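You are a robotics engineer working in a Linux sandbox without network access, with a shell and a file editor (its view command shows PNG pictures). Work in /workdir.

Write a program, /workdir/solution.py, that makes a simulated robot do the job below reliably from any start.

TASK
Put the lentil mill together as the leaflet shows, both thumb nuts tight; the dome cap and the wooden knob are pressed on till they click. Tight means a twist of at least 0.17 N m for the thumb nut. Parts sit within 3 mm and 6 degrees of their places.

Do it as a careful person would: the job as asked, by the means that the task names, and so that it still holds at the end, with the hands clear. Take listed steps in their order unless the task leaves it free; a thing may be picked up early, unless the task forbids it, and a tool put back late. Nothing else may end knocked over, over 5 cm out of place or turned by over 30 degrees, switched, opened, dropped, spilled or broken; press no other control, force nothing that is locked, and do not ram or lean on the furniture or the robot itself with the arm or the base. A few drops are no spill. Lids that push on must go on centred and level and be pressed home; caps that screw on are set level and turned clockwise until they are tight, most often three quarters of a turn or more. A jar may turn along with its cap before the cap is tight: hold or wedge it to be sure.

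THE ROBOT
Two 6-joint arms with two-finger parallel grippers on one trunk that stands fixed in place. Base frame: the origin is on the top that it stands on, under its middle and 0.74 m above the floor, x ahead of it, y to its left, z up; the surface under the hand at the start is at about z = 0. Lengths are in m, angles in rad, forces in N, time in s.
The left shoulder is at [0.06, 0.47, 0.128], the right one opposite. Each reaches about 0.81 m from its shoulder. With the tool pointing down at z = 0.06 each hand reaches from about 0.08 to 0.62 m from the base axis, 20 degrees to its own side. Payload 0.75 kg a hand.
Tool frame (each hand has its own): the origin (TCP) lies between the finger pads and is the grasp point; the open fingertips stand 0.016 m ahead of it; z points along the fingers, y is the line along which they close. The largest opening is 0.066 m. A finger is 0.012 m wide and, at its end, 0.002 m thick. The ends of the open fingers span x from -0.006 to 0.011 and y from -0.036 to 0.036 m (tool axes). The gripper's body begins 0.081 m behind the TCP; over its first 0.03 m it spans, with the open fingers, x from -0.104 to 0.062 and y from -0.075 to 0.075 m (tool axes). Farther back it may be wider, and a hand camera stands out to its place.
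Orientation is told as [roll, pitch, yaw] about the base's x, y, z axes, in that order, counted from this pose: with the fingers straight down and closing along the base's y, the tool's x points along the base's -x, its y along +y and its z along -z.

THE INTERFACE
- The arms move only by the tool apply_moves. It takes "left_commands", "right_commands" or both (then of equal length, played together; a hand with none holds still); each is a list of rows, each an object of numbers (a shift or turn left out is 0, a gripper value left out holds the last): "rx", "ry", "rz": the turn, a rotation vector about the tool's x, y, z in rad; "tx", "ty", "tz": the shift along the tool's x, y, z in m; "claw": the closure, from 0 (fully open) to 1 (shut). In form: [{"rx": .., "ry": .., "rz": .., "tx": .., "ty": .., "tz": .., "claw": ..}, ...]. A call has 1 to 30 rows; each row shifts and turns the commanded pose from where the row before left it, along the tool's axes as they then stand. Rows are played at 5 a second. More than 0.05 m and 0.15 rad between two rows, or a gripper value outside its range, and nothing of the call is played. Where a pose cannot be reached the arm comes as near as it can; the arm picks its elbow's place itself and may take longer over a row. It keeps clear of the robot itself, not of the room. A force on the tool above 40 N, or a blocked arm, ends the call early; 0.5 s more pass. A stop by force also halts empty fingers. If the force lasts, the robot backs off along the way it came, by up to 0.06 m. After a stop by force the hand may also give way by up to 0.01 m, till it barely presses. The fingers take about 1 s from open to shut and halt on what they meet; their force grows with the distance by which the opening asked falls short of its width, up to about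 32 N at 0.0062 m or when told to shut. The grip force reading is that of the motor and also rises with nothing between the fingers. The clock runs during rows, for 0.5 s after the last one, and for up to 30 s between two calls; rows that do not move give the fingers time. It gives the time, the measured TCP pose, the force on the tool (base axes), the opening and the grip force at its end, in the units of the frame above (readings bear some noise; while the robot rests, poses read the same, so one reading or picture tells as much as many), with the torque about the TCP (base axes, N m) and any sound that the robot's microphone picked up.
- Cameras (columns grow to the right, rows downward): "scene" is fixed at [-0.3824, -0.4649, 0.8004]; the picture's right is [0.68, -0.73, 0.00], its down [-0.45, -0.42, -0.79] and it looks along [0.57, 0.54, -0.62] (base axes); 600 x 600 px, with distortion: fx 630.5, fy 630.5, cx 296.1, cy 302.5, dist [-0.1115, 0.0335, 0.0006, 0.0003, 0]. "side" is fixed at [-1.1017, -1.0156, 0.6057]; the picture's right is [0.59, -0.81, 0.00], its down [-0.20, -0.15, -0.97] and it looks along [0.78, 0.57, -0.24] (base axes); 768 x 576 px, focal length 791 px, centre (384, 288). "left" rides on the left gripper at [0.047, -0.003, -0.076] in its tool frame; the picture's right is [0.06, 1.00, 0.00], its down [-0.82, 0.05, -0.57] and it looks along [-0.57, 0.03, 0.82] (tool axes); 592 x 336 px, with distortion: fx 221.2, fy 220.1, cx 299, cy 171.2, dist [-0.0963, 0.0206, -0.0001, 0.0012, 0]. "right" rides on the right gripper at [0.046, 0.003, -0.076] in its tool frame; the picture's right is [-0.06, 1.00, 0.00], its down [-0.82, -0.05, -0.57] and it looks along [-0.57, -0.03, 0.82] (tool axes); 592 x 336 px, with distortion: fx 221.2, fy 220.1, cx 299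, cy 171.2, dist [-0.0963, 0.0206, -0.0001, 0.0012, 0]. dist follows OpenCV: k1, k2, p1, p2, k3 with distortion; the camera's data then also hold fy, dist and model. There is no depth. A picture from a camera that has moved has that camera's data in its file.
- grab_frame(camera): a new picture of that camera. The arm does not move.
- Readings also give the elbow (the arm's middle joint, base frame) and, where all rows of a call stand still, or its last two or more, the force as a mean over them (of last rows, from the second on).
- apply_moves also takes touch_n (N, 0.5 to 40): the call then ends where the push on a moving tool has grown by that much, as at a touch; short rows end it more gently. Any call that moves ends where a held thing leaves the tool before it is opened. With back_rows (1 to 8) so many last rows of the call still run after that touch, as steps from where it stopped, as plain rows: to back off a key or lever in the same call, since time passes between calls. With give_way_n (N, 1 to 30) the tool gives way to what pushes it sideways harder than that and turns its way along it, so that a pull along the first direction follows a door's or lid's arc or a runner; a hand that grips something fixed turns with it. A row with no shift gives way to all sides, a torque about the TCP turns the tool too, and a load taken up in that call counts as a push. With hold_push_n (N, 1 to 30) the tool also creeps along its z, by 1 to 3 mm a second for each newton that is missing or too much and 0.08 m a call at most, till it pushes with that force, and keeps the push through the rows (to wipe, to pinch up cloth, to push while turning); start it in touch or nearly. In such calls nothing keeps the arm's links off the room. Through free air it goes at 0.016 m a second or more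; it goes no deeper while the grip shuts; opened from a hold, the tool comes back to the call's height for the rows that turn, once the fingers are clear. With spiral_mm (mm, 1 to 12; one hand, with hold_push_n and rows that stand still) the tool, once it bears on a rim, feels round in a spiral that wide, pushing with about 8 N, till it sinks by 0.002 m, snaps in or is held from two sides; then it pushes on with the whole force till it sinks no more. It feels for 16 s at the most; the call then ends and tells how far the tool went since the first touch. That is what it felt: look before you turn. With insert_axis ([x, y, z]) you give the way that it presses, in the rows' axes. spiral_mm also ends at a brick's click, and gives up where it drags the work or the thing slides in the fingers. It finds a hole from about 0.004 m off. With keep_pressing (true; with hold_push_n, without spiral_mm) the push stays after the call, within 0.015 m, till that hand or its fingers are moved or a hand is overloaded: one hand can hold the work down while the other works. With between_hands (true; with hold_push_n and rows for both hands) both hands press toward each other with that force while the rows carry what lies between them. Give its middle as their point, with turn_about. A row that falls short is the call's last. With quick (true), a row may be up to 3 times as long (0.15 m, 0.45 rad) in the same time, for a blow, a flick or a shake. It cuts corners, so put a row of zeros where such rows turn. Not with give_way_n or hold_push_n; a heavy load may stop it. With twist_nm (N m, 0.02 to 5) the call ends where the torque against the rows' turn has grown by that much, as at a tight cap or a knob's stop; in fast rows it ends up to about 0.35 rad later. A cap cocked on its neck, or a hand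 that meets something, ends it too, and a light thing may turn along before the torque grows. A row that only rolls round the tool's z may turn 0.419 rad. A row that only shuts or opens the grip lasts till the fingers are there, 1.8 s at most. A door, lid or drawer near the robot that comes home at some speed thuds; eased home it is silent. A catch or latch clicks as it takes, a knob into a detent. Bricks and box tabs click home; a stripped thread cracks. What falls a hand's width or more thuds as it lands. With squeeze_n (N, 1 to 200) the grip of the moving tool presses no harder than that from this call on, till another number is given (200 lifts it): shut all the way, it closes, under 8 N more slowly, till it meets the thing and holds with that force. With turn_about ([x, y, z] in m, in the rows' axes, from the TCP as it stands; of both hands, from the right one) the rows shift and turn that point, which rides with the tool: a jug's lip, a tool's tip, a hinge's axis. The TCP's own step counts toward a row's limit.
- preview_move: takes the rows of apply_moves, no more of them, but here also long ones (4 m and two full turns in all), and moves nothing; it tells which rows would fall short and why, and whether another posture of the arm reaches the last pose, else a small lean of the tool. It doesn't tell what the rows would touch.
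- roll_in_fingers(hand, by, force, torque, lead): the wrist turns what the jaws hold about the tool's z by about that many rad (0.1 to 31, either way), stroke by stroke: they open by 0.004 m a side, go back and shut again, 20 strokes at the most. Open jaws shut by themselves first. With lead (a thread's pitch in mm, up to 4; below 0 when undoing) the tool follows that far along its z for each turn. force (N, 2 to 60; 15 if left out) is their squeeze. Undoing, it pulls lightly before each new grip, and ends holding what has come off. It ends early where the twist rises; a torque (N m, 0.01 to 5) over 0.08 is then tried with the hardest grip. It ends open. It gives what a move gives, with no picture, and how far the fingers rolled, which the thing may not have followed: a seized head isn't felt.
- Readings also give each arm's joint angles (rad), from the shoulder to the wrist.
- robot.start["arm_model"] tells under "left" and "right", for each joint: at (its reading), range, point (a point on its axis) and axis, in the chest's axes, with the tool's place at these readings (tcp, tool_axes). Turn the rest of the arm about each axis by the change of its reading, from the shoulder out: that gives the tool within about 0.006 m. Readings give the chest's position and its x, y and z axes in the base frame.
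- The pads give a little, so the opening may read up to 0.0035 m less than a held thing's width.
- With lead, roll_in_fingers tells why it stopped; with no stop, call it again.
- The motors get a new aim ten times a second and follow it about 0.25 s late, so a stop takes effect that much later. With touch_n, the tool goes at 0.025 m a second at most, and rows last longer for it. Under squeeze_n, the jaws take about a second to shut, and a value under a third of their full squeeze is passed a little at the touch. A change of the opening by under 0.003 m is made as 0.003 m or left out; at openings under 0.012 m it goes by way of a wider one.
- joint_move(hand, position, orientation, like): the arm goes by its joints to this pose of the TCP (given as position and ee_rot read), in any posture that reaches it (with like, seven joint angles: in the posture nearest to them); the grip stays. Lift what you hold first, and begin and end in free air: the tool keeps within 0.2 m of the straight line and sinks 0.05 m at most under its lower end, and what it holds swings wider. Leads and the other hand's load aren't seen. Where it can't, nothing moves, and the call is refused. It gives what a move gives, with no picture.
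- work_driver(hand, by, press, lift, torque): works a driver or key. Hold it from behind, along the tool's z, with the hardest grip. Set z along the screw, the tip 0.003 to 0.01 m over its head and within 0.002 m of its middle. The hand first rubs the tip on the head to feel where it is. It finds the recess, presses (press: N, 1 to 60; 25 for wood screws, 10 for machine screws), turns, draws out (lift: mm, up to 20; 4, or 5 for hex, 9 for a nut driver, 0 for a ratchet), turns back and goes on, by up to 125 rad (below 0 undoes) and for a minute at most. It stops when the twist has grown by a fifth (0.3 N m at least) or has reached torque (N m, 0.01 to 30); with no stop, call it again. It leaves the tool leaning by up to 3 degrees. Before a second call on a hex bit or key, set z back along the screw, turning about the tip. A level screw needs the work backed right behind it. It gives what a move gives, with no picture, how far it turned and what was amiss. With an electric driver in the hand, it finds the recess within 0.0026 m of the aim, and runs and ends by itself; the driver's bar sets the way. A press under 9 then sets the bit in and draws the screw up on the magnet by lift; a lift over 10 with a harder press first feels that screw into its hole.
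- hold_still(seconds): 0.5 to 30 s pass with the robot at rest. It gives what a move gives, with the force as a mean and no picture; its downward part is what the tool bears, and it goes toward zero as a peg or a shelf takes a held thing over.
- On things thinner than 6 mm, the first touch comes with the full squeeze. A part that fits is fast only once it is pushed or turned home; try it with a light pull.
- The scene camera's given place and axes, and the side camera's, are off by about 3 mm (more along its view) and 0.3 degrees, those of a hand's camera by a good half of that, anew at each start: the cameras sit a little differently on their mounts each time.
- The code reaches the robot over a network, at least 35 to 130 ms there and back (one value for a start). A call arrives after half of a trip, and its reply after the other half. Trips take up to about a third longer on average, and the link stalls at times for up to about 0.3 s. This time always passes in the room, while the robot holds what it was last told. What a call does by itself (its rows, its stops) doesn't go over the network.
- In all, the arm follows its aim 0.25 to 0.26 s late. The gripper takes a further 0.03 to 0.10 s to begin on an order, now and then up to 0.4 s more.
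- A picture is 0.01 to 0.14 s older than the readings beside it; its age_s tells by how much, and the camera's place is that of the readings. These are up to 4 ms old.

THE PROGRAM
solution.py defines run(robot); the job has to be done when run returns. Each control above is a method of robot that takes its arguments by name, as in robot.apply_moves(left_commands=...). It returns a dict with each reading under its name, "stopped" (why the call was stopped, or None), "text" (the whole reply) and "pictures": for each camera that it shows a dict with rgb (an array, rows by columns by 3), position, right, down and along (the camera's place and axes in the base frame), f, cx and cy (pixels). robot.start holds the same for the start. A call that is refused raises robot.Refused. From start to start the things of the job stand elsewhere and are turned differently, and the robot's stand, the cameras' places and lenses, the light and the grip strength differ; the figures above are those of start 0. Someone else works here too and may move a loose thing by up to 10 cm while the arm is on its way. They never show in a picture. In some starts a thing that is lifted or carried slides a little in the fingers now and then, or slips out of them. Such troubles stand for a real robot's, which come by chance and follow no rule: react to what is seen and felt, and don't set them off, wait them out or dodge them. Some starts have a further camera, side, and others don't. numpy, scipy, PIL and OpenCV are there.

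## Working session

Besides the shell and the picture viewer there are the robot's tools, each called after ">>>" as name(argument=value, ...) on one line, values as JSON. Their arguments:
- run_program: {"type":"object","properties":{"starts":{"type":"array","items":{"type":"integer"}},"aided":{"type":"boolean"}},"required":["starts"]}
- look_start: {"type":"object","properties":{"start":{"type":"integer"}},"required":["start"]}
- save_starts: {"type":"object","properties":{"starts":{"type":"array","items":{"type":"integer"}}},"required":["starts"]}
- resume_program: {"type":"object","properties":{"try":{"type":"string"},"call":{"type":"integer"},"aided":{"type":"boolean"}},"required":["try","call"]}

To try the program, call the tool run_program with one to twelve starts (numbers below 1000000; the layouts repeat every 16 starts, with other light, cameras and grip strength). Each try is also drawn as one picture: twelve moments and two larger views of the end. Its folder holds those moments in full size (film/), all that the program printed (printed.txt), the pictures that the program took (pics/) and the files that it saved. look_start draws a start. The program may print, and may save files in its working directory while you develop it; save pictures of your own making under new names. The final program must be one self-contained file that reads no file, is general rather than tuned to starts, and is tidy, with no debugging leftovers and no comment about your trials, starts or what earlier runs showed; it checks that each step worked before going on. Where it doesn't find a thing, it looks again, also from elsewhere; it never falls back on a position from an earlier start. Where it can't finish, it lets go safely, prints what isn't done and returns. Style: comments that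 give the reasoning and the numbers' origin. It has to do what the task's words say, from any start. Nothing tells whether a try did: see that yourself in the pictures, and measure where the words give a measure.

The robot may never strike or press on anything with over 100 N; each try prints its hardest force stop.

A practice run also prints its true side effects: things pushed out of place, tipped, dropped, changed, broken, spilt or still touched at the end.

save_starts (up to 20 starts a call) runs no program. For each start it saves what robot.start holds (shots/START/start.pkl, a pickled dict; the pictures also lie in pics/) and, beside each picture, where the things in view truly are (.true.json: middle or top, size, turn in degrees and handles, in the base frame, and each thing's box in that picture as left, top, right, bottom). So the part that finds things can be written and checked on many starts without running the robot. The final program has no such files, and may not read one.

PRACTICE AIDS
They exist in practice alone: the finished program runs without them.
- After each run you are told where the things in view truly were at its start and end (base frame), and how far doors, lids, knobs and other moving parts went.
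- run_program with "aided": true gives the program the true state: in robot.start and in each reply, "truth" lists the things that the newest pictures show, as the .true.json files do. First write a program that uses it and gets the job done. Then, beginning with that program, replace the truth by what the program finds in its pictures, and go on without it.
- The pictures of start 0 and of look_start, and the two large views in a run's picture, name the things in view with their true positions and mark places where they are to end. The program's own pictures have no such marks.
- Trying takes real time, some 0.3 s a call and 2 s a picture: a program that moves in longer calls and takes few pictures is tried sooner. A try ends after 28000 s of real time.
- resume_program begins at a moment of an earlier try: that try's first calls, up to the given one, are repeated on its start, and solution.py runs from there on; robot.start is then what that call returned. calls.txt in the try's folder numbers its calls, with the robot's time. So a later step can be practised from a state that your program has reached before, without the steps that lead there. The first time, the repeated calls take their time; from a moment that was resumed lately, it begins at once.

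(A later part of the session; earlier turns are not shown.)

```bash
cd /workdir && cat src/f_arm.py src/g_plan.py
```

```text
# ----------------------------------------------------------------------------
# Moving an arm
# ----------------------------------------------------------------------------

class Trouble(Exception):
    """A step did not go as it should."""


FULL_OPENING = 0.066
# A moving joint trails its aim by BAND (rad) for its friction, and by DROOP per N m of the arm's weight.
BAND = np.array([5.0, 11.0, 8.0, 2.5, 2.5, 5.0]) * 1e-3
DROOP = np.array([0.0, 2.8, 2.7, 10.0, 10.0, 0.0]) * 1e-3


def lifted(pose, height):
    return nudge(pose, np.r_[0, 0, height, 0, 0, 0])


class Arm:
    """One arm. Goals are true poses; aim is the commanded pose, in the terms of the readings."""

    def __init__(self, robot, side, rig):
        self.robot, self.side, self.rig, self.chain = robot, side, rig, rig.chains[side]
        self.heard = ''   # the sounds since it was last cleared
        self.note(robot.start)
        self.home = self.q
        self.held = self.grip = None   # the part in the fingers, and its pose in the tool's frame
        self.trim = self.droop(self.q)   # what the aim needs beyond the friction, learnt on the spot
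        self.lose_aim()

    def note(self, reply):
        self.reply = reply
        joints = read_joints(reply, self.side)
        # The pose is read with more digits than the joints are.
        q = self.chain.solve(read_pose(reply, self.side), joints)
        self.q = q if q is not None and np.abs(q - joints).max() < 0.02 else joints
        self.opening = reply[self.side + '_opening']
        self.force = np.array(reply[self.side + '_wrist_force'], float)
        self.twist = reply[self.side + '_torque'][2]
        self.heard += reply.get('text', '').partition('heard:')[2].partition('\n')[0]

    @property
    def pose(self):
        return self.rig.tool(self.side, self.q)

    def droop(self, q):
        return -DROOP * self.rig.sag_rows(self.side, q).sum(1)

    def rough(self, goal, margin=0.04):
        """Readings for a true pose, good to a millimetre or two, or None within margin (rad) of out of reach."""
        wrist = 1 if goal[2, 2] < -0.3 else -1   # a level hand has its wrist bent upward
        q = self.chain.outline(goal, wrist)
        if q is None:
            return None
        q -= self.rig.errors(self.side)[:6]
        low, high = self.chain.range.T
        # The arm is straight at an elbow reading of 0.2; near that it is too weak outward.
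        # It would meet the robot's body turned inward by over 1.345, or with the elbow folded to 2.6.
        good = q[0] < 1.335 - margin and 0.3 + 3 * margin < q[2] < 2.56 - margin and abs(q[3]) < 1.7 and wrist * q[4] > 0.15
        return q if good and (q > low + 0.01 + margin).all() and (q < high - 0.01 - margin).all() else None

    def need(self, goal):
        """The exact readings for a true pose."""
        q = self.rough(goal, 0.0)
        if q is not None:
            offsets = self.rig.offsets(self.side, q)
            q = self.chain.solve(goal, q + offsets)
        if q is None:
            raise Trouble('a pose is out of reach')
        return q - offsets

    def play(self, path, width=None, **options):
        """Sends the aim through path (joint readings), one row each."""
        for first in range(0, len(path), 30):
            rows = []
            for q in path[first:first + 30]:
                step = gap(inverse(self.aim) @ self.chain.forward(q), np.eye(4))
                if abs(step[5]) > 0.15:
                    step[:5] = 0   # only a pure roll may be that long
                row = dict(zip(('tx', 'ty', 'tz', 'rx', 'ry', 'rz'), map(float, step)))
                if width is not None:
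                    row['claw'] = float(np.clip(1 - width / FULL_OPENING, 0, 1))
                rows.append(row)
                self.aim, self.aim_q = self.aim @ nudge(np.eye(4), step), q
            self.note(self.robot.apply_moves(**{self.side + '_commands': rows}, **options))
            log_move(self, path[first:first + 30], width)  # DEV
            if self.reply['stopped'] or 'out of reach' in self.reply['text']:
                self.lose_aim()
                if 'twist_nm' in options and any(why in self.reply['text'] for why in ('torque grew', 'left the tool')):
                    return   # a nut has come to its seat, or the fingers slip round it
                raise Trouble(self.reply['stopped'] or 'a move fell short')

    def lose_aim(self):
        """After a call that ended early: the aim is then the measured pose."""
        self.aim_q, self.aim = self.q, self.chain.forward(self.q)

    def anchor(self, goal=None):
        """Rows only shift the aim, and their sum drifts; a joint move, in free air, sets it outright."""
        q = self.q if goal is None else goal
        q = q + self.droop(q)
        aim = self.chain.forward(q)
        angles = Rotation.from_matrix(aim[:3, :3] @ HAND_DOWN).as_euler('xyz')
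        self.note(self.robot.joint_move(hand=self.side, position=aim[:3, 3].tolist(), orientation=angles.tolist(),
                                        like=np.insert(q, 2, 0.0).tolist()))
        self.aim, self.aim_q, self.trim = aim, q, self.droop(q)

    def pace(self, path, speed):
        """Rows along a path of joint readings: at most speed (m/s), eased at both ends."""
        path = np.array(path)
        poses = [self.chain.forward(q) for q in path]
        steps = np.array([gap(b, a) for a, b in zip(poses, poses[1:])])
        # In rows: 5 a second, each turning 0.12 rad at most (the limit is 0.15).
        length = np.r_[0, np.cumsum(np.maximum(np.linalg.norm(steps[:, :3], axis=1) / (speed / 5),
                                               np.linalg.norm(steps[:, 3:], axis=1) / 0.12) + 1e-9)]
        whole = max(1, int(np.ceil(length[-1])))
        shares = np.cumsum([0.5] + [1.0] * (whole - 1) + [0.35, 0.15] if whole > 1 else [0.7, 0.3])
        return np.array([np.interp(shares / shares[-1] * length[-1], length, column) for column in path.T]).T

    def swing(self, stops, speed=0.2, width=None):
        """Goes through the readings in stops, in straight lines of the joints."""
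        corners = [self.aim_q] + [q + self.droop(q) for q in stops]
        path = np.vstack([corners[0]] + [np.linspace(a, b, 12)[1:] for a, b in zip(corners, corners[1:])])
        self.trim = self.droop(stops[-1])
        self.play(list(self.pace(path, speed)) + [path[-1]] * 2, width)

    def line(self, start, goal):
        """The readings along a straight line between two true poses."""
        step = gap(goal, start)
        count = 2 + int(np.linalg.norm(step[:3]) / 0.01 + np.linalg.norm(step[3:]) / 0.1)
        path = np.array([self.need(nudge(start, share * step)) for share in np.linspace(0, 1, count)])
        if np.abs(np.diff(path, axis=0)).max() > 1:
            raise Trouble('a line leads across the end of the wrist\'s range')
        return path

    def glide(self, goal, speed=0.05, start=None, width=None, rest=1):
        """Goes straight to goal. Each joint's aim leads by its friction, so that all set off together."""
        path = self.line(self.pose if start is None else start, goal)
        rows = self.pace(path, speed)
        heading = np.diff(np.vstack([path[0], rows]), axis=0) / np.linalg.norm(
            np.diff(np.vstack([path[0], rows]), axis=0), axis=1, keepdims=True).clip(1e-9)
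        # A joint that has next to no way to go gets no lead, and stays where it sticks.
        lead = BAND * np.clip(heading * np.linalg.norm(path[-1] - path[0]) / 0.002, -1, 1)
        rows = list(rows + lead + self.trim)
        self.play(rows + rows[-1:] * rest, width)

    def arrive(self, goal, back, tolerance=1.6 * MM):
        """Glides to goal; if it ends too far off, it backs away by back and comes in again with a better aim."""
        self.glide(goal)
        for _ in range(3):
            miss = self.miss(goal, (0, 0, 0.01))
            log('   arrive', miss * 1e3, gap(goal, self.pose)[3:] * 1e3)  # DEV
            if np.abs(miss).max() < tolerance:
                break
            self.trim += 0.7 * (self.need(goal) - self.q).clip(-0.012, 0.012)
            self.glide(nudge(goal, np.r_[back, 0, 0, 0]), rest=0)
            self.glide(goal)

    def miss(self, goal, point):
        """Where point (tool's frame) should be, less where it is."""
        return apply(goal, point) - apply(self.pose, point)

    def settle(self, goal, point, tolerance, tries=8):
        """Brings point (tool's frame) sideways within tolerance of where goal has it.

        Sticking joints cannot make tiny steps, but they repeat a longer one well. So the arm backs off
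        upward and comes in again the same way, with its last miss added to the aim.
        """
        q = self.need(goal)
        rising = np.sign(self.chain.jacobian(q)[1][2])
        away = np.where([0, 1, 1, 0, 0, 0], rising, 1.0)
        for attempt in range(tries):
            far, near = q + self.trim + away * (BAND + 0.008), q + self.trim - away * BAND
            first = list(self.pace([self.aim_q, far], 0.08))
            self.play(first + [far + (near - far) * s for s in (0.5, 0.7, 0.85, 1.0, 1.0)] + [near + away * BAND / 2])
            miss = self.miss(goal, point)
            log('   settle', attempt, miss * 1e3)  # DEV
            self.trim += (q - self.q).clip(-0.015, 0.015) / (1.2 + 0.6 * attempt)
            if np.hypot(*miss[:2]) < tolerance and abs(miss[2]) < 2 * MM:
                return True
        return False

    def dip(self, depth, speed=0.015):
        """Lowers (or raises) the tool by the shoulder alone: level with the shoulder, that is straight down,
        and the other joints stay stuck just where they were set."""
        rate = self.chain.jacobian(self.q)[1][2, 1]
        start, end = self.aim_q.copy(), self.aim_q.copy()
        start[1] = self.q[1] + self.trim[1] - np.sign(rate * depth) * BAND[1]
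        end[1] = start[1] - depth / rate
        self.play(list(np.linspace(start, end, 2 + int(abs(depth) / speed * 5))[1:]) + [end])

    def poise(self, goal, point, drop, tolerance):
        """Sets the tool where a dip by drop will bring it to goal."""
        q = self.need(goal)
        q[1] += drop / self.chain.jacobian(q)[1][2, 1]
        hover = self.rig.tool(self.side, q)
        miss = self.miss(hover, point)
        if np.hypot(*miss[:2]) > tolerance or abs(miss[2]) > 0.0025 or np.abs(gap(hover, self.pose)[3:]).max() > 0.015:
            self.settle(hover, point, tolerance, 4)

    def feel(self, push, spiral):
        """Lets the robot rub the held part round on a rim (spiral, in mm) and push it in where it sinks."""
        self.note(self.robot.apply_moves(**{self.side + '_commands': [{}] * 5}, hold_push_n=push, spiral_mm=spiral,
                                         insert_axis=(-self.aim[2, :3]).tolist()))
        log('   felt', brief(self).split('left tool went')[-1])  # DEV
        self.lose_aim()

    def roll(self, wrist, step=0.4, **options):
        """Turns the last joint alone, to the reading wrist."""
        end = np.r_[self.aim_q[:5], wrist]
        self.play(list(np.linspace(self.aim_q, end, 2 + int(abs(wrist - self.aim_q[5]) / step))[1:]) + [end], **options)

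    def relax(self):
        """Takes any push off, so that the hand stays where it is when the fingers open."""
        self.play([self.q + self.trim])

    def fingers(self, width, squeeze=200):
        self.play([self.aim_q] * 3, width, squeeze_n=squeeze)

    def look(self):
        reply = self.robot.grab_frame(camera=self.side)
        shot = Shot(reply['pictures'][self.side])
        shot.truth = note_truth(reply)  # DEV
        q = self.chain.solve(shot.pose @ inverse(self.rig.mounts[self.side]), self.q)
        self.q = self.q if q is None else q
        shot.side, shot.q, shot.opening = self.side, self.q, self.opening
        self.rig.place(shot)
        return shot


# ----------------------------------------------------------------------------
# Room for the hand, and ways to hold a part
# ----------------------------------------------------------------------------

def hull_planes(corners):
    return np.unique(ConvexHull(np.array(corners) * MM).equations.round(6), axis=0)


def box_corners(x, y, z):
    return [(a, b, c) for a in x for b in y for c in z]


# Convex pieces of the gripper (mm, tool's frame; a finger's y counts outward from its pad).
FINGER_TIP = np.array([(-4, 0, 16), (8, 0, 16)]) * MM
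FINGER_SOLIDS = [hull_planes(box_corners((-4, 8), (0, 2.5), (16.5,)) + box_corners((-6, 11), (0, 5), (6,))
                             + box_corners((-22, 18), (0, 32), (-44,))),
                 hull_planes(box_corners((-22, 25), (0, 33), (-44,)) + box_corners((-27, 25), (0, 51), (-52, -81)))]
BODY_CORNERS = box_corners((-104, 62), (-75, 75), (-81, -130))
BODY_SOLIDS = [hull_planes(BODY_CORNERS), hull_planes(box_corners((30, 66), (-25, 25), (-68, -110)))]


def outside(planes, points):
    """At least how far the nearest of points (3 by n) lies outside a convex solid."""
    return (planes[:, :3] @ points + planes[:, 3:]).max(0).min(initial=1.0)


def room(tool, opening, points, load=None):
    """The least gap between points and the hand at tool; load is a held part's hull in the tool's frame."""
    local = tool[:3, :3].T @ (points - tool[:3, 3]).T
    local = local[:, (local[0] ** 2 + local[1] ** 2 < 0.15 ** 2) & (local[2] < (0.04 if load is None else 0.13))]
    folded = np.array([local[0], np.abs(local[1]) - opening / 2, local[2]])
    gaps = [outside(planes, folded) for planes in FINGER_SOLIDS] + [outside(planes, local) for planes in BODY_SOLIDS]
    gaps.append(apply(tool, np.array(BODY_CORNERS) * MM)[:, 2].min())   # the table
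    return min(gaps + ([] if load is None else [outside(load, local)]))


def grip_pose(kind, spin, pitch, roll=0.0):
    """The tool in the part's frame. A nut is held on the wrist's axis, all else in the middle of the pads."""
    R = hand_axes(spin, pitch, roll)
    tool = frame(kind.hold - R @ (0 if kind is NUT else 2 * MM, 0, 9 * MM), R)
    return lifted(tool, max(0.0, kind.floor - apply(tool, FINGER_TIP)[:, 2].min()))


def spins_of(kind):
    return np.arange(24) * np.pi / 12 if kind.spins is None else np.array(kind.spins)


# Leans of the hand about its closing axis, in the order tried: upright is best, leaning reaches farther.
PITCHES = (0.0, -0.2, 0.2, -0.35, 0.35, -0.5, 0.5, -0.65, -0.8)

# The robot's camera post stands on the base's origin and leans back.
POST = np.array([(r * np.cos(a) - 0.2 * z, r * np.sin(a), z) for a in np.arange(0, 6.2, np.pi / 8)
                 for r, z in [(0.055, 0.02), (0.055, 0.04)] + [(0.03, z) for z in np.arange(0.06, 0.5, 0.02)]])

# The leaflet is a board 0.42 m wide that leans back 0.186 m over its 0.265 m; origin on its lower edge.
LEAFLET_CLOUD = np.array([(0.186 * s, y, 0.265 * s) for s in np.linspace(0, 1, 25)
                          for y in np.linspace(-0.21, 0.21, 31)])
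MILL_CLOUD = np.vstack([MILL.cloud(), lattice((FRONT * MM, -FRONT * MM), (-0.085, 0.085), DECK * MM)])
BLOCK_CLOUD = BLOCK.cloud()
# Another job's tools and boxes lie at the right, from 0.37 m beside the mill on; none is over 0.06 m high.
NEIGHBOURS = lattice((-0.2, 0.2), (-0.45, -0.37), 0.06, 0.015)
WALL_Y = 0.50   # the room's wall, from the mill, less a margin


class Part:
    def __init__(self, kind, place):
        self.kind, self.place = kind, place
        self.state = 'loose'   # or 'held', or 'fitted'

    @property
    def cloud(self):
        return apply(self.place, self.kind.cloud)


class Bench:
    """What stands where, and how the arms get about among it."""

    def __init__(self, rig):
        self.rig, self.parts, self.leaflet, self.block = rig, [], None, None

    def clutter(self, without=(), more=()):
        clouds = [apply(self.rig.mill, np.vstack([MILL_CLOUD, NEIGHBOURS])), POST, *more]
        clouds += [part.cloud for part in self.parts if part.state != 'held' and part not in without]
        if self.leaflet is not None:
            clouds.append(apply(self.leaflet, LEAFLET_CLOUD))
        if self.block is not None:
            clouds.append(apply(self.block, BLOCK_CLOUD))
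        return np.vstack(clouds)

    def off_wall(self, arm, q):
        """The upper arm (0.3 m long, some 0.06 by 0.1 m thick) leans back toward the wall when the hand is near."""
        reach = (0.3 * np.sin(-q[1]) + 0.03) * np.sin(q[0]) + 0.05 * abs(np.cos(q[0]))
        return self.rig.mill[1, 3] + WALL_Y - arm.chain.shoulder[1] - reach

    def strain(self, arm, tool, opening, clutter, rise):
        """How ill a pose suits, with a straight way up by rise: 0 at best, infinite if it can't be had."""
        q, above = arm.rough(tool), arm.rough(lifted(tool, rise))
        if q is None or above is None or min(self.off_wall(arm, q), self.off_wall(arm, above)) < 0:
            return np.inf
        # What lies lower than the fingertips is no matter.
        clutter = clutter[clutter[:, 2] > apply(tool, FINGER_TIP)[:, 2].min() - 1.2 * MM]
        gaps = 1.0
        for share in (0, 0.5, 1):
            gaps = min(gaps, room(lifted(tool, rise * share), opening, clutter))
            if gaps < 1.5 * MM:
                return np.inf
        return 3 * max(0.0, 1 - gaps / 0.009) ** 2 + 0.02 * q[5] ** 4 + 5 * max(0.0, 0.8 - above[2])

    def cruising(self, arm, q):
        """A posture high over everything, near the readings q."""
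        x, y, _ = arm.chain.shoulder
        reach = np.clip(np.hypot(*(self.rig.tool(arm.side, q)[:2, 3] - (x, y))), 0.35, 0.46)
        return np.r_[q[0], arm.rough(frame((x + reach, y, 0.25), hand_axes()))[1:5], q[5]]

    def route(self, arm, goal, opening):
        """Stops (joint readings) on a free way to the readings goal."""
        clutter, load = self.clutter(), None
        if arm.held:
            corners = apply(arm.grip, arm.held.kind.cloud)
            load = ConvexHull(corners).equations

        def freedom(q):
            tool = self.rig.tool(arm.side, q)
            low = apply(tool, corners if arm.held else FINGER_TIP)[:, 2].min()
            return min(room(tool, opening, clutter, load), low, self.off_wall(arm, q) + 0.02)

        def detours(q):
            up = arm.rough(lifted(self.rig.tool(arm.side, q), 0.04))
            high = self.cruising(arm, q)
            return [way for way in ([], [up], [high], [up, high]) if all(stop is not None for stop in way)]

        ends = [(self.rig.tool(arm.side, q)[:3, 3], freedom(q)) for q in (arm.q, goal)]
        ways = [out + back[::-1] + [goal] for out in detours(arm.q) for back in detours(goal)]
        best = (-np.inf, None)
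        for way in sorted(ways, key=lambda way: np.abs(np.diff([arm.q] + way, axis=0))[:, :3].sum() + 0.01 * len(way)):
            spare = np.inf
            for a, b in zip([arm.q] + way, way):
                for q in np.linspace(a, b, 2 + int(np.abs(b - a).max() / 0.04))[1:]:
                    if spare > best[0]:
                        # 20 mm all the way, but near an end no more than there is at that end.
                        at = self.rig.tool(arm.side, q)[:3, 3]
                        wanted = min([0.02] + [free - 0.002 + 0.2 * np.linalg.norm(at - end) for end, free in ends])
                        spare = min(spare, freedom(q) - wanted)
            if spare >= 0:
                return way
            best = max(best, (spare, way), key=lambda pair: pair[0])
        log('   tight route', best[0] * 1e3)  # DEV
        if best[0] < -0.012:
            raise Trouble('no free way for the hand')
        return best[1]

    def travel(self, arm, tool, width=None):
        goal = tool if tool.ndim == 1 else arm.need(tool)
        arm.anchor()
        arm.swing(self.route(arm, goal, max(arm.opening, width or 0)), width=width)
```

```bash
cd /workdir && cat src/i_hand.py; sed -n 1,230p src/j_job.py
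```

```text
# ----------------------------------------------------------------------------
# Taking a part, and putting it down
# ----------------------------------------------------------------------------

def upright(pose, height=None):
    return frame([*pose[:2, 3], pose[2, 3] if height is None else height], yaw=yaw_of(pose))


class Handling(Bench):
    """Picking up and setting down, each checked by eye and by the fingers' opening."""

    def __init__(self, robot):
        super().__init__(Rig(robot.start))
        self.robot = robot
        self.left, self.right = (Arm(robot, side, self.rig) for side in SIDES)

    def screens(self, shot, without=None, arm=None):
        """The things that may hide another in a shot, with their poses in the camera's frame."""
        back = inverse(shot.pose)
        things = [(part.kind.model, back @ part.place) for part in self.parts
                  if part.state == 'fitted' and part is not without]
        if arm is not None and arm.held not in (None, without):
            things.append((arm.held.kind.model, back @ shot.tool @ arm.grip))
        return things + ([] if without is None else [(MILL, back @ self.rig.mill)])

    def sight_loose(self, shot, part, reach):
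        """Fits a part that stands on the table, within reach px of where it is thought to be."""
        kind = part.kind
        model = Model(*kind.model.shapes, *BLOCK.shapes) if kind is SPINDLE else kind.model
        guess = upright(part.place, kind.rest)
        turns = (0.0,) if not kind.fold else (0, -0.15, 0.15) if kind.fold < 4 else np.arange(8) * np.pi / 16
        sight = seek(shot, model, [guess @ frame(yaw=t) for t in turns], belief(shot, (0.02, 0.02, 0.0012),
                     (0.004, 0.004, 0.2)), reach, self.screens(shot, part), tries=min(4, len(turns)))
        log_sight('loose', part, sight, shot)  # DEV
        return sight if sight and sight.score > 0.33 else None

    def sight_held(self, shot, arm, shift, spin):
        """Fits the held part; shift and spin are the spread of its pose along the tool's axes."""
        mount = self.rig.mount(arm.side)
        sight = Sight(shot, arm.held.kind.model, inverse(mount) @ arm.grip, belief(shot, shift, spin, mount[:3, :3]),
                      others=self.screens(shot, arm.held))
        log_sight('held', arm.held, sight, shot, gap(mount @ sight.pose, arm.grip) * 1e3)  # DEV
        return sight

    def headroom(self, kind, grip):
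        """How far above its grip the hand waits: the fingertips 15 mm over the part."""
        return kind.height - apply(grip, FINGER_TIP)[:, 2].min() + 0.015

    def jaws(self, kind):
        return min(FULL_OPENING, kind.width + 0.018)

    def take_strain(self, arm, part, place, grip, clutter):
        points = np.vstack([clutter, apply(place, part.kind.cloud)]) if part.kind is not DRAWER else clutter
        return self.strain(arm, place @ grip, self.jaws(part.kind), points, self.headroom(part.kind, grip))

    def take(self, arm, part, grip):
        """Picks up a loose part with the tool at grip (part's frame)."""
        kind, rise = part.kind, self.headroom(part.kind, grip)
        self.travel(arm, lifted(part.place @ grip, rise), self.jaws(kind))
        for reach in (24, 8):
            sight = self.sight_loose(arm.look(), part, reach)
            if sight is None:
                raise Trouble('the %s is not where it was' % kind.name)
            heading = yaw_of(part.place)
            found = sight.place
            # Of the headings that look alike, keep the one that the grip was planned for.
            spin = min(kind.turns(), key=lambda t: abs(wrap(yaw_of(found) + t - heading))) if kind.fold else 0.0
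            place = found @ frame(yaw=spin)
            if kind.spins is None:
                grip = frame(yaw=heading - yaw_of(place)) @ grip
            part.place = place
            over = lifted(place @ grip, rise)
            if np.hypot(*gap(over, arm.pose)[:2]) < 0.004 and abs(gap(over, arm.pose)[5]) < 0.05:
                break
            arm.glide(over, rest=2)
        tool = upright(part.place) @ grip
        arm.arrive(tool, 0.005 * UP)
        arm.fingers(0.0)
        log('   opening', arm.opening * 1e3, kind.width * 1e3, arm.reply[arm.side + '_finger_force'])  # DEV
        if not -0.005 < arm.opening - kind.width < 0.003:
            arm.fingers(self.jaws(kind))
            arm.glide(lifted(tool, rise))
            raise Trouble('the fingers did not close on the %s' % kind.name)
        # The fingers have centred it; it still stands on the table, which tells its height and its lean.
        shot = arm.look()
        arm.held, arm.grip, part.state = part, inverse(shot.tool) @ part.place, 'held'
        arm.grip[:3, 3] -= (0, apply(arm.grip, kind.hold)[1], 0)
        sight = self.sight_held(shot, arm, (0.0012, 0.0006, 0.001), (0.005, 0.005, 0.1))
        if sight.score > 0.3:
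            arm.grip = self.rig.mount(arm.side) @ sight.pose
        if kind is SPINDLE:
            self.block = upright(part.place)
        arm.glide(lifted(arm.pose, 0.03), rest=0)

    def let_go(self, arm, state, rise, play=0.008):
        """Opens the fingers a little and draws the hand straight up."""
        part = arm.held
        part.place = arm.pose @ arm.grip
        arm.relax()
        arm.fingers(min(FULL_OPENING, part.kind.width + play))
        arm.held, part.state = None, state
        arm.glide(lifted(arm.pose, rise), rest=0)

    def set_down(self, arm, place):
        """Stands the held part on the table."""
        part, tool = arm.held, place @ inverse(arm.grip)
        self.travel(arm, lifted(tool, 0.025))
        arm.glide(lifted(tool, -0.002), speed=0.03)
        log('   set down', gap(tool, arm.pose) * 1e3)  # DEV
        self.let_go(arm, 'loose', self.headroom(part.kind, inverse(arm.grip)), play=0.012)
        part.place = upright(part.place, 0.0)


# ----------------------------------------------------------------------------
# The job
# ----------------------------------------------------------------------------

SPINDLE_TOP = BEARING + 96
# For each part: how high over its seat it must arrive to clear what it goes onto, and the heights
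# over its seat at which it meets a close fit (mm).
WAYS_IN = {SPINDLE: (32, (12,)),
           CONE: (86, (78, 66.3, 16)),
           RING: (86, (8,)),
           HOPPER: (66, (31.8, 20.1, 14.8)),
           NUT: (11.3, (11.3,)),
           COLLAR: (30, (22, 10.3)),
           CRANK: (19.7, (11.7,)),
           CAP: (8, (8,)),
           KNOB: (13.3, (13.3,))}
# The point of a part that meets its counterpart first (mm above its origin).
MOUTHS = {SPINDLE: -12, HOPPER: 26.2}
NUT_PITCH, NUT_TURNS = 0.001, 6   # from the thread's start to the seat
TIGHT = 0.17   # N m
WRIST_END = 2.95   # rad; its range ends at 3.14
LEAN_COST = 3.0   # strain per rad of the hand's lean


def clicked(sounds):
    return any(word in sounds for word in ('snap', 'click'))


class Job(Handling):

    # ---- calibration

    def sight_mill(self, shot, arm=None, reach=15):
        if sum(side == shot.side for side, *_ in self.rig.sights) < 2:
            # An arm's first sights may be off by 6 degrees and 30 mm: try other rolls and distances, too.
            pose = inverse(shot.pose) @ self.rig.mill
            guesses = [shot.pose @ nudge(pose, np.r_[pose[:3, 3] * farther, 0, 0, roll])
                       for roll in np.linspace(-0.12, 0.12, 5) for farther in (-0.05, 0, 0.05)]
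            reach = 45
        else:
            guesses = [self.rig.mill]
        sight = seek(shot, MILL, guesses, belief(shot, 0.02, 0.06), reach, self.screens(shot, None, arm), 4, WIDE)
        log_sight('mill', None, sight, shot, sight and gap(sight.place, self.rig.mill) * 1e3)  # DEV
        if sight and sight.score > 0.45 and sight.count > 200:
            self.rig.learn(sight)
            self.rig.place(shot)

    def view(self, arm, target, yaw, pitch, distance, roll=0.0):
        """Looks at target from distance, with the hand so turned; None if it can't get there."""
        R, mount = hand_axes(yaw, pitch, roll), self.rig.mounts[arm.side]
        # The line of sight passes between the fingertips.
        tool = frame(target - R @ (unit((-0.27, 0, 0.96)) * distance + mount[:3, 3]), R)
        if self.strain(arm, tool, FULL_OPENING, self.clutter(), 0.0) > 2.5:
            return None
        self.travel(arm, tool, FULL_OPENING)
        return arm.look()

    def calibrate(self, arm, views):
        for view in views:
            shot = self.view(arm, self.rig.mill[:3, 3] + DECK * MM * UP, *view)
            if shot is not None:
                self.sight_mill(shot, arm)

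    # ---- planning

    def seat_strain(self, arm, part, place, grip, clutter):
        kind = part.kind
        if kind is DRAWER:
            return max(self.strain(arm, place @ frame((x, 0, 0)) @ grip, FULL_OPENING, clutter, 0.04)
                       for x in (-0.095, -0.04))
        return self.strain(arm, place @ grip, kind.width + 0.008, clutter, WAYS_IN[kind][0] * MM + 0.015)

    def best_grip(self, arm, part, start, end, turns, end_strain, clutter, known):
        """The best (strain, grip, place) to carry a part from start to end, there turned by one of turns.

        known keeps the strains at the start from call to call.
        """
        best = (np.inf, None, None)
        for pitch in PITCHES[:1] if part.kind is NUT and end_strain == self.seat_strain else PITCHES:
            if best[0] < LEAN_COST * abs(pitch) + 0.2:
                break
            at_end = {}
            for spin in spins_of(part.kind):
                if (pitch, spin) not in known:
                    grip = grip_pose(part.kind, spin, pitch)
                    known[pitch, spin] = LEAN_COST * abs(pitch) + self.take_strain(arm, part, start, grip, clutter), grip
                strain, grip = known[pitch, spin]
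                for t in turns if strain < best[0] else ():
                    place = end @ frame(yaw=t)
                    key = round(wrap(spin + t + 1e-6), 3), 0 if part.kind.spins is None else spin
                    if key not in at_end:
                        at_end[key] = end_strain(arm, part, place, grip, clutter)
                    best = min(best, (strain + at_end[key], grip, place), key=lambda plan: plan[0])
        return best

    def plan(self, arm, part, start, seat, more=()):
        """The best (strain, grip, place) to bring a part from start to its seat; more is what will be in the way."""
        return self.best_grip(arm, part, start, self.rig.mill @ seat, part.kind.turns(), self.seat_strain,
                              self.clutter([part], more), {})

    def spots(self, part, lane):
        """Free places on the table, those nearest to the middle between the arms first."""
        clutter = self.clutter([part], [lane])
        tree = cKDTree(clutter[clutter[:, 2] < 0.13, :2])
        places = lattice((0.14, 0.46), (-0.12, 0.42), 0.0, 0.02)
        spare = tree.query(places[:, :2])[0] - np.hypot(*part.kind.cloud.T[:2]).max()
        cost = np.linalg.norm(places - (0.22, 0.04, 0), axis=1) - 2 * np.minimum(spare, 0.05)
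        spots = []
        for index in np.argsort(cost):
            if spare[index] > 0.012 and all(np.linalg.norm(places[index] - spot) > 0.035 for spot in spots):
                spots.append(places[index])
        return spots

    def plan_shift(self, part, seat, more=(), lane=np.zeros((0, 3))):
        """The best (strain, arm, grip, place) to carry a part to where the left hand can take it on from."""
        clutter, known, best = self.clutter([part]), {self.left: {}, self.right: {}}, (np.inf,)
        for number, spot in enumerate(self.spots(part, lane)[:25]):
            if best[0] < 1 + 0.3 * number:
                break
            for arm in known:
                strain, grip, place = self.best_grip(arm, part, part.place, frame(spot), np.arange(12) * np.pi / 6,
                                                     self.take_strain, clutter, known[arm])
                if strain < best[0]:
                    strain += self.plan(self.left, part, place, seat, more)[0]
                    best = min(best, (strain, arm, grip, place), key=lambda plan: plan[0])
        return best

    def shift(self, part, plan):
        _, arm, grip, place = plan
        log('  shift', arm.side, plan[0], place[:2, 3] * 1e3)  # DEV
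        self.make_way(arm)
        self.take(arm, part, grip)
        self.set_down(arm, place)

    def make_way(self, arm):
        """Sends the other arm home."""
        other = self.right if arm is self.left else self.left
        if np.abs(other.q - other.home).max() > 0.05:
            self.travel(other, other.home)

    # ---- fitting

    def take_aim(self, arm, seat):
        """Looks at the held part and the mill together; gives the part's place."""
        shot = arm.look()
        held = self.sight_held(shot, arm, (0.001, 0.0005, 0.0005), (0.005, 0.008, 0.03))
        if held.score > 0.3:
            arm.grip = self.rig.mount(arm.side) @ held.pose
        mill = Sight(shot, MILL, inverse(shot.pose) @ self.rig.mill, belief(shot, 0.0005, 0.002),
                     others=self.screens(shot, None, arm))
        log_sight('aim', arm.held, mill, shot, gap(mill.place, self.rig.mill) * 1e3)  # DEV
        base = mill.place if mill.score > 0.35 else self.rig.mill
        if arm.held.kind is KNOB:
            # The crank turns freely and has some play: its pin is where the picture shows it.
            crank = next(part for part in self.parts if part.kind is CRANK)
            nominal = base @ dict(STEPS)[CRANK]
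            sight = Sight(shot, CRANK.model, inverse(shot.pose) @ crank.place,
                          belief(shot, 0.0005, (0.03, 0.005, 0.1)), inverse(shot.pose) @ nominal,
                          self.screens(shot, crank, arm))
            log_sight('crank', crank, sight, shot, gap(sight.place, nominal) * 1e3)  # DEV
            if sight.score > 0.35:
                crank.place = sight.place
            seat = inverse(base) @ frame((crank.place @ inverse(dict(STEPS)[CRANK]) @ seat)[:3, 3], (base @ seat)[:3, :3])
        return base @ seat

    def height(self, arm, place):
        """How far the held part is above its place."""
        return (arm.pose @ arm.grip)[2, 3] - place[2, 3]

    def wiggle(self, arm, place, below, twist):
        """Feels for the way in till the held part has sunk to below; a keyed part is also tried turned by twist."""
        for attempt, turned in enumerate((0, twist, -twist)):
            level = self.height(arm, place)
            if level < below:
                return True
            if attempt:
                over = lifted(place, level + 0.002) @ frame(yaw=turned) @ inverse(arm.grip)
                arm.glide(lifted(arm.pose, 0.002), speed=0.02)
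                arm.glide(over, speed=0.02)
                arm.dip(self.height(arm, place) - level + 0.002)
            if self.height(arm, place) > below:
                arm.feel(6, 4 + attempt)
            log('   wiggle', attempt, gap(arm.pose @ arm.grip, place) * 1e3, arm.force)  # DEV
        return self.height(arm, place) < below

    def lower(self, arm, seat):
        """Brings the held part over its seat and through its close fits."""
        kind = arm.held.kind
        over, gates = WAYS_IN[kind]
        self.travel(arm, lifted(self.rig.mill @ seat, over * MM + 0.012) @ inverse(arm.grip))
        place = self.take_aim(arm, seat)
        # The last look and the fine setting are made in free air, just over the first thing it could touch.
        free = {CONE: 86, HOPPER: 39.8, COLLAR: 30, CRANK: 19.7}.get(kind, gates[0]) * MM + 0.003
        arm.glide(lifted(place, free) @ inverse(arm.grip), rest=2)
        place = self.take_aim(arm, seat)
        mouth = apply(arm.grip, (0, 0, MOUTHS.get(kind, 0) * MM))
        arm.poise(lifted(place, gates[0] * MM) @ inverse(arm.grip), mouth, free - gates[0] * MM, 0.7 * MM)
        log('   over', gap(arm.pose @ arm.grip, place) * 1e3)  # DEV
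        arm.dip(self.height(arm, place) - gates[0] * MM + 0.005)
        log('   dipped', gap(arm.pose @ arm.grip, place) * 1e3, arm.force, sound(arm))  # DEV
        return place

    def slide_on(self, arm, seat):
        kind = arm.held.kind
        place = self.lower(arm, seat)
        twist = {CONE: 0.08, HOPPER: 0.02, CRANK: 0.06, RING: 0.05}.get(kind, 0.0)
        for number, gate in enumerate(np.array(WAYS_IN[kind][1] + (0,)) * MM):
            if number:
                arm.glide(lifted(place, gate - 0.005 if gate else -0.003) @ inverse(arm.grip), speed=0.025,
                          start=lifted(place, self.height(arm, place)) @ inverse(arm.grip))
                log('   gate', gate * 1e3, gap(arm.pose @ arm.grip, place) * 1e3, arm.force, sound(arm))  # DEV
            if not self.wiggle(arm, place, gate - 0.002 if gate else 0.0015, twist):
                self.take_aim(arm, seat)  # DEV
                raise Trouble('the %s does not go on' % kind.name)
        self.take_aim(arm, seat)  # DEV
        self.release(arm, place)

    def release(self, arm, place):
        part = arm.held
        tips = apply(arm.pose, FINGER_TIP)[:, 2].min()
        top = max([place[2, 3] + part.kind.height] + [p.cloud[:, 2].max() for p in self.parts if p.state == 'fitted'
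                                                      and np.linalg.norm(p.place[:2, 3] - place[:2, 3]) < 0.04])
        self.let_go(arm, 'fitted', top - tips + 0.01)
        part.place = place

    def slide_in(self, arm, seat):
        """The drawer: its back end is set on the plinth's ledge and slid in; the rest is done by its knob."""
        part = arm.held
```

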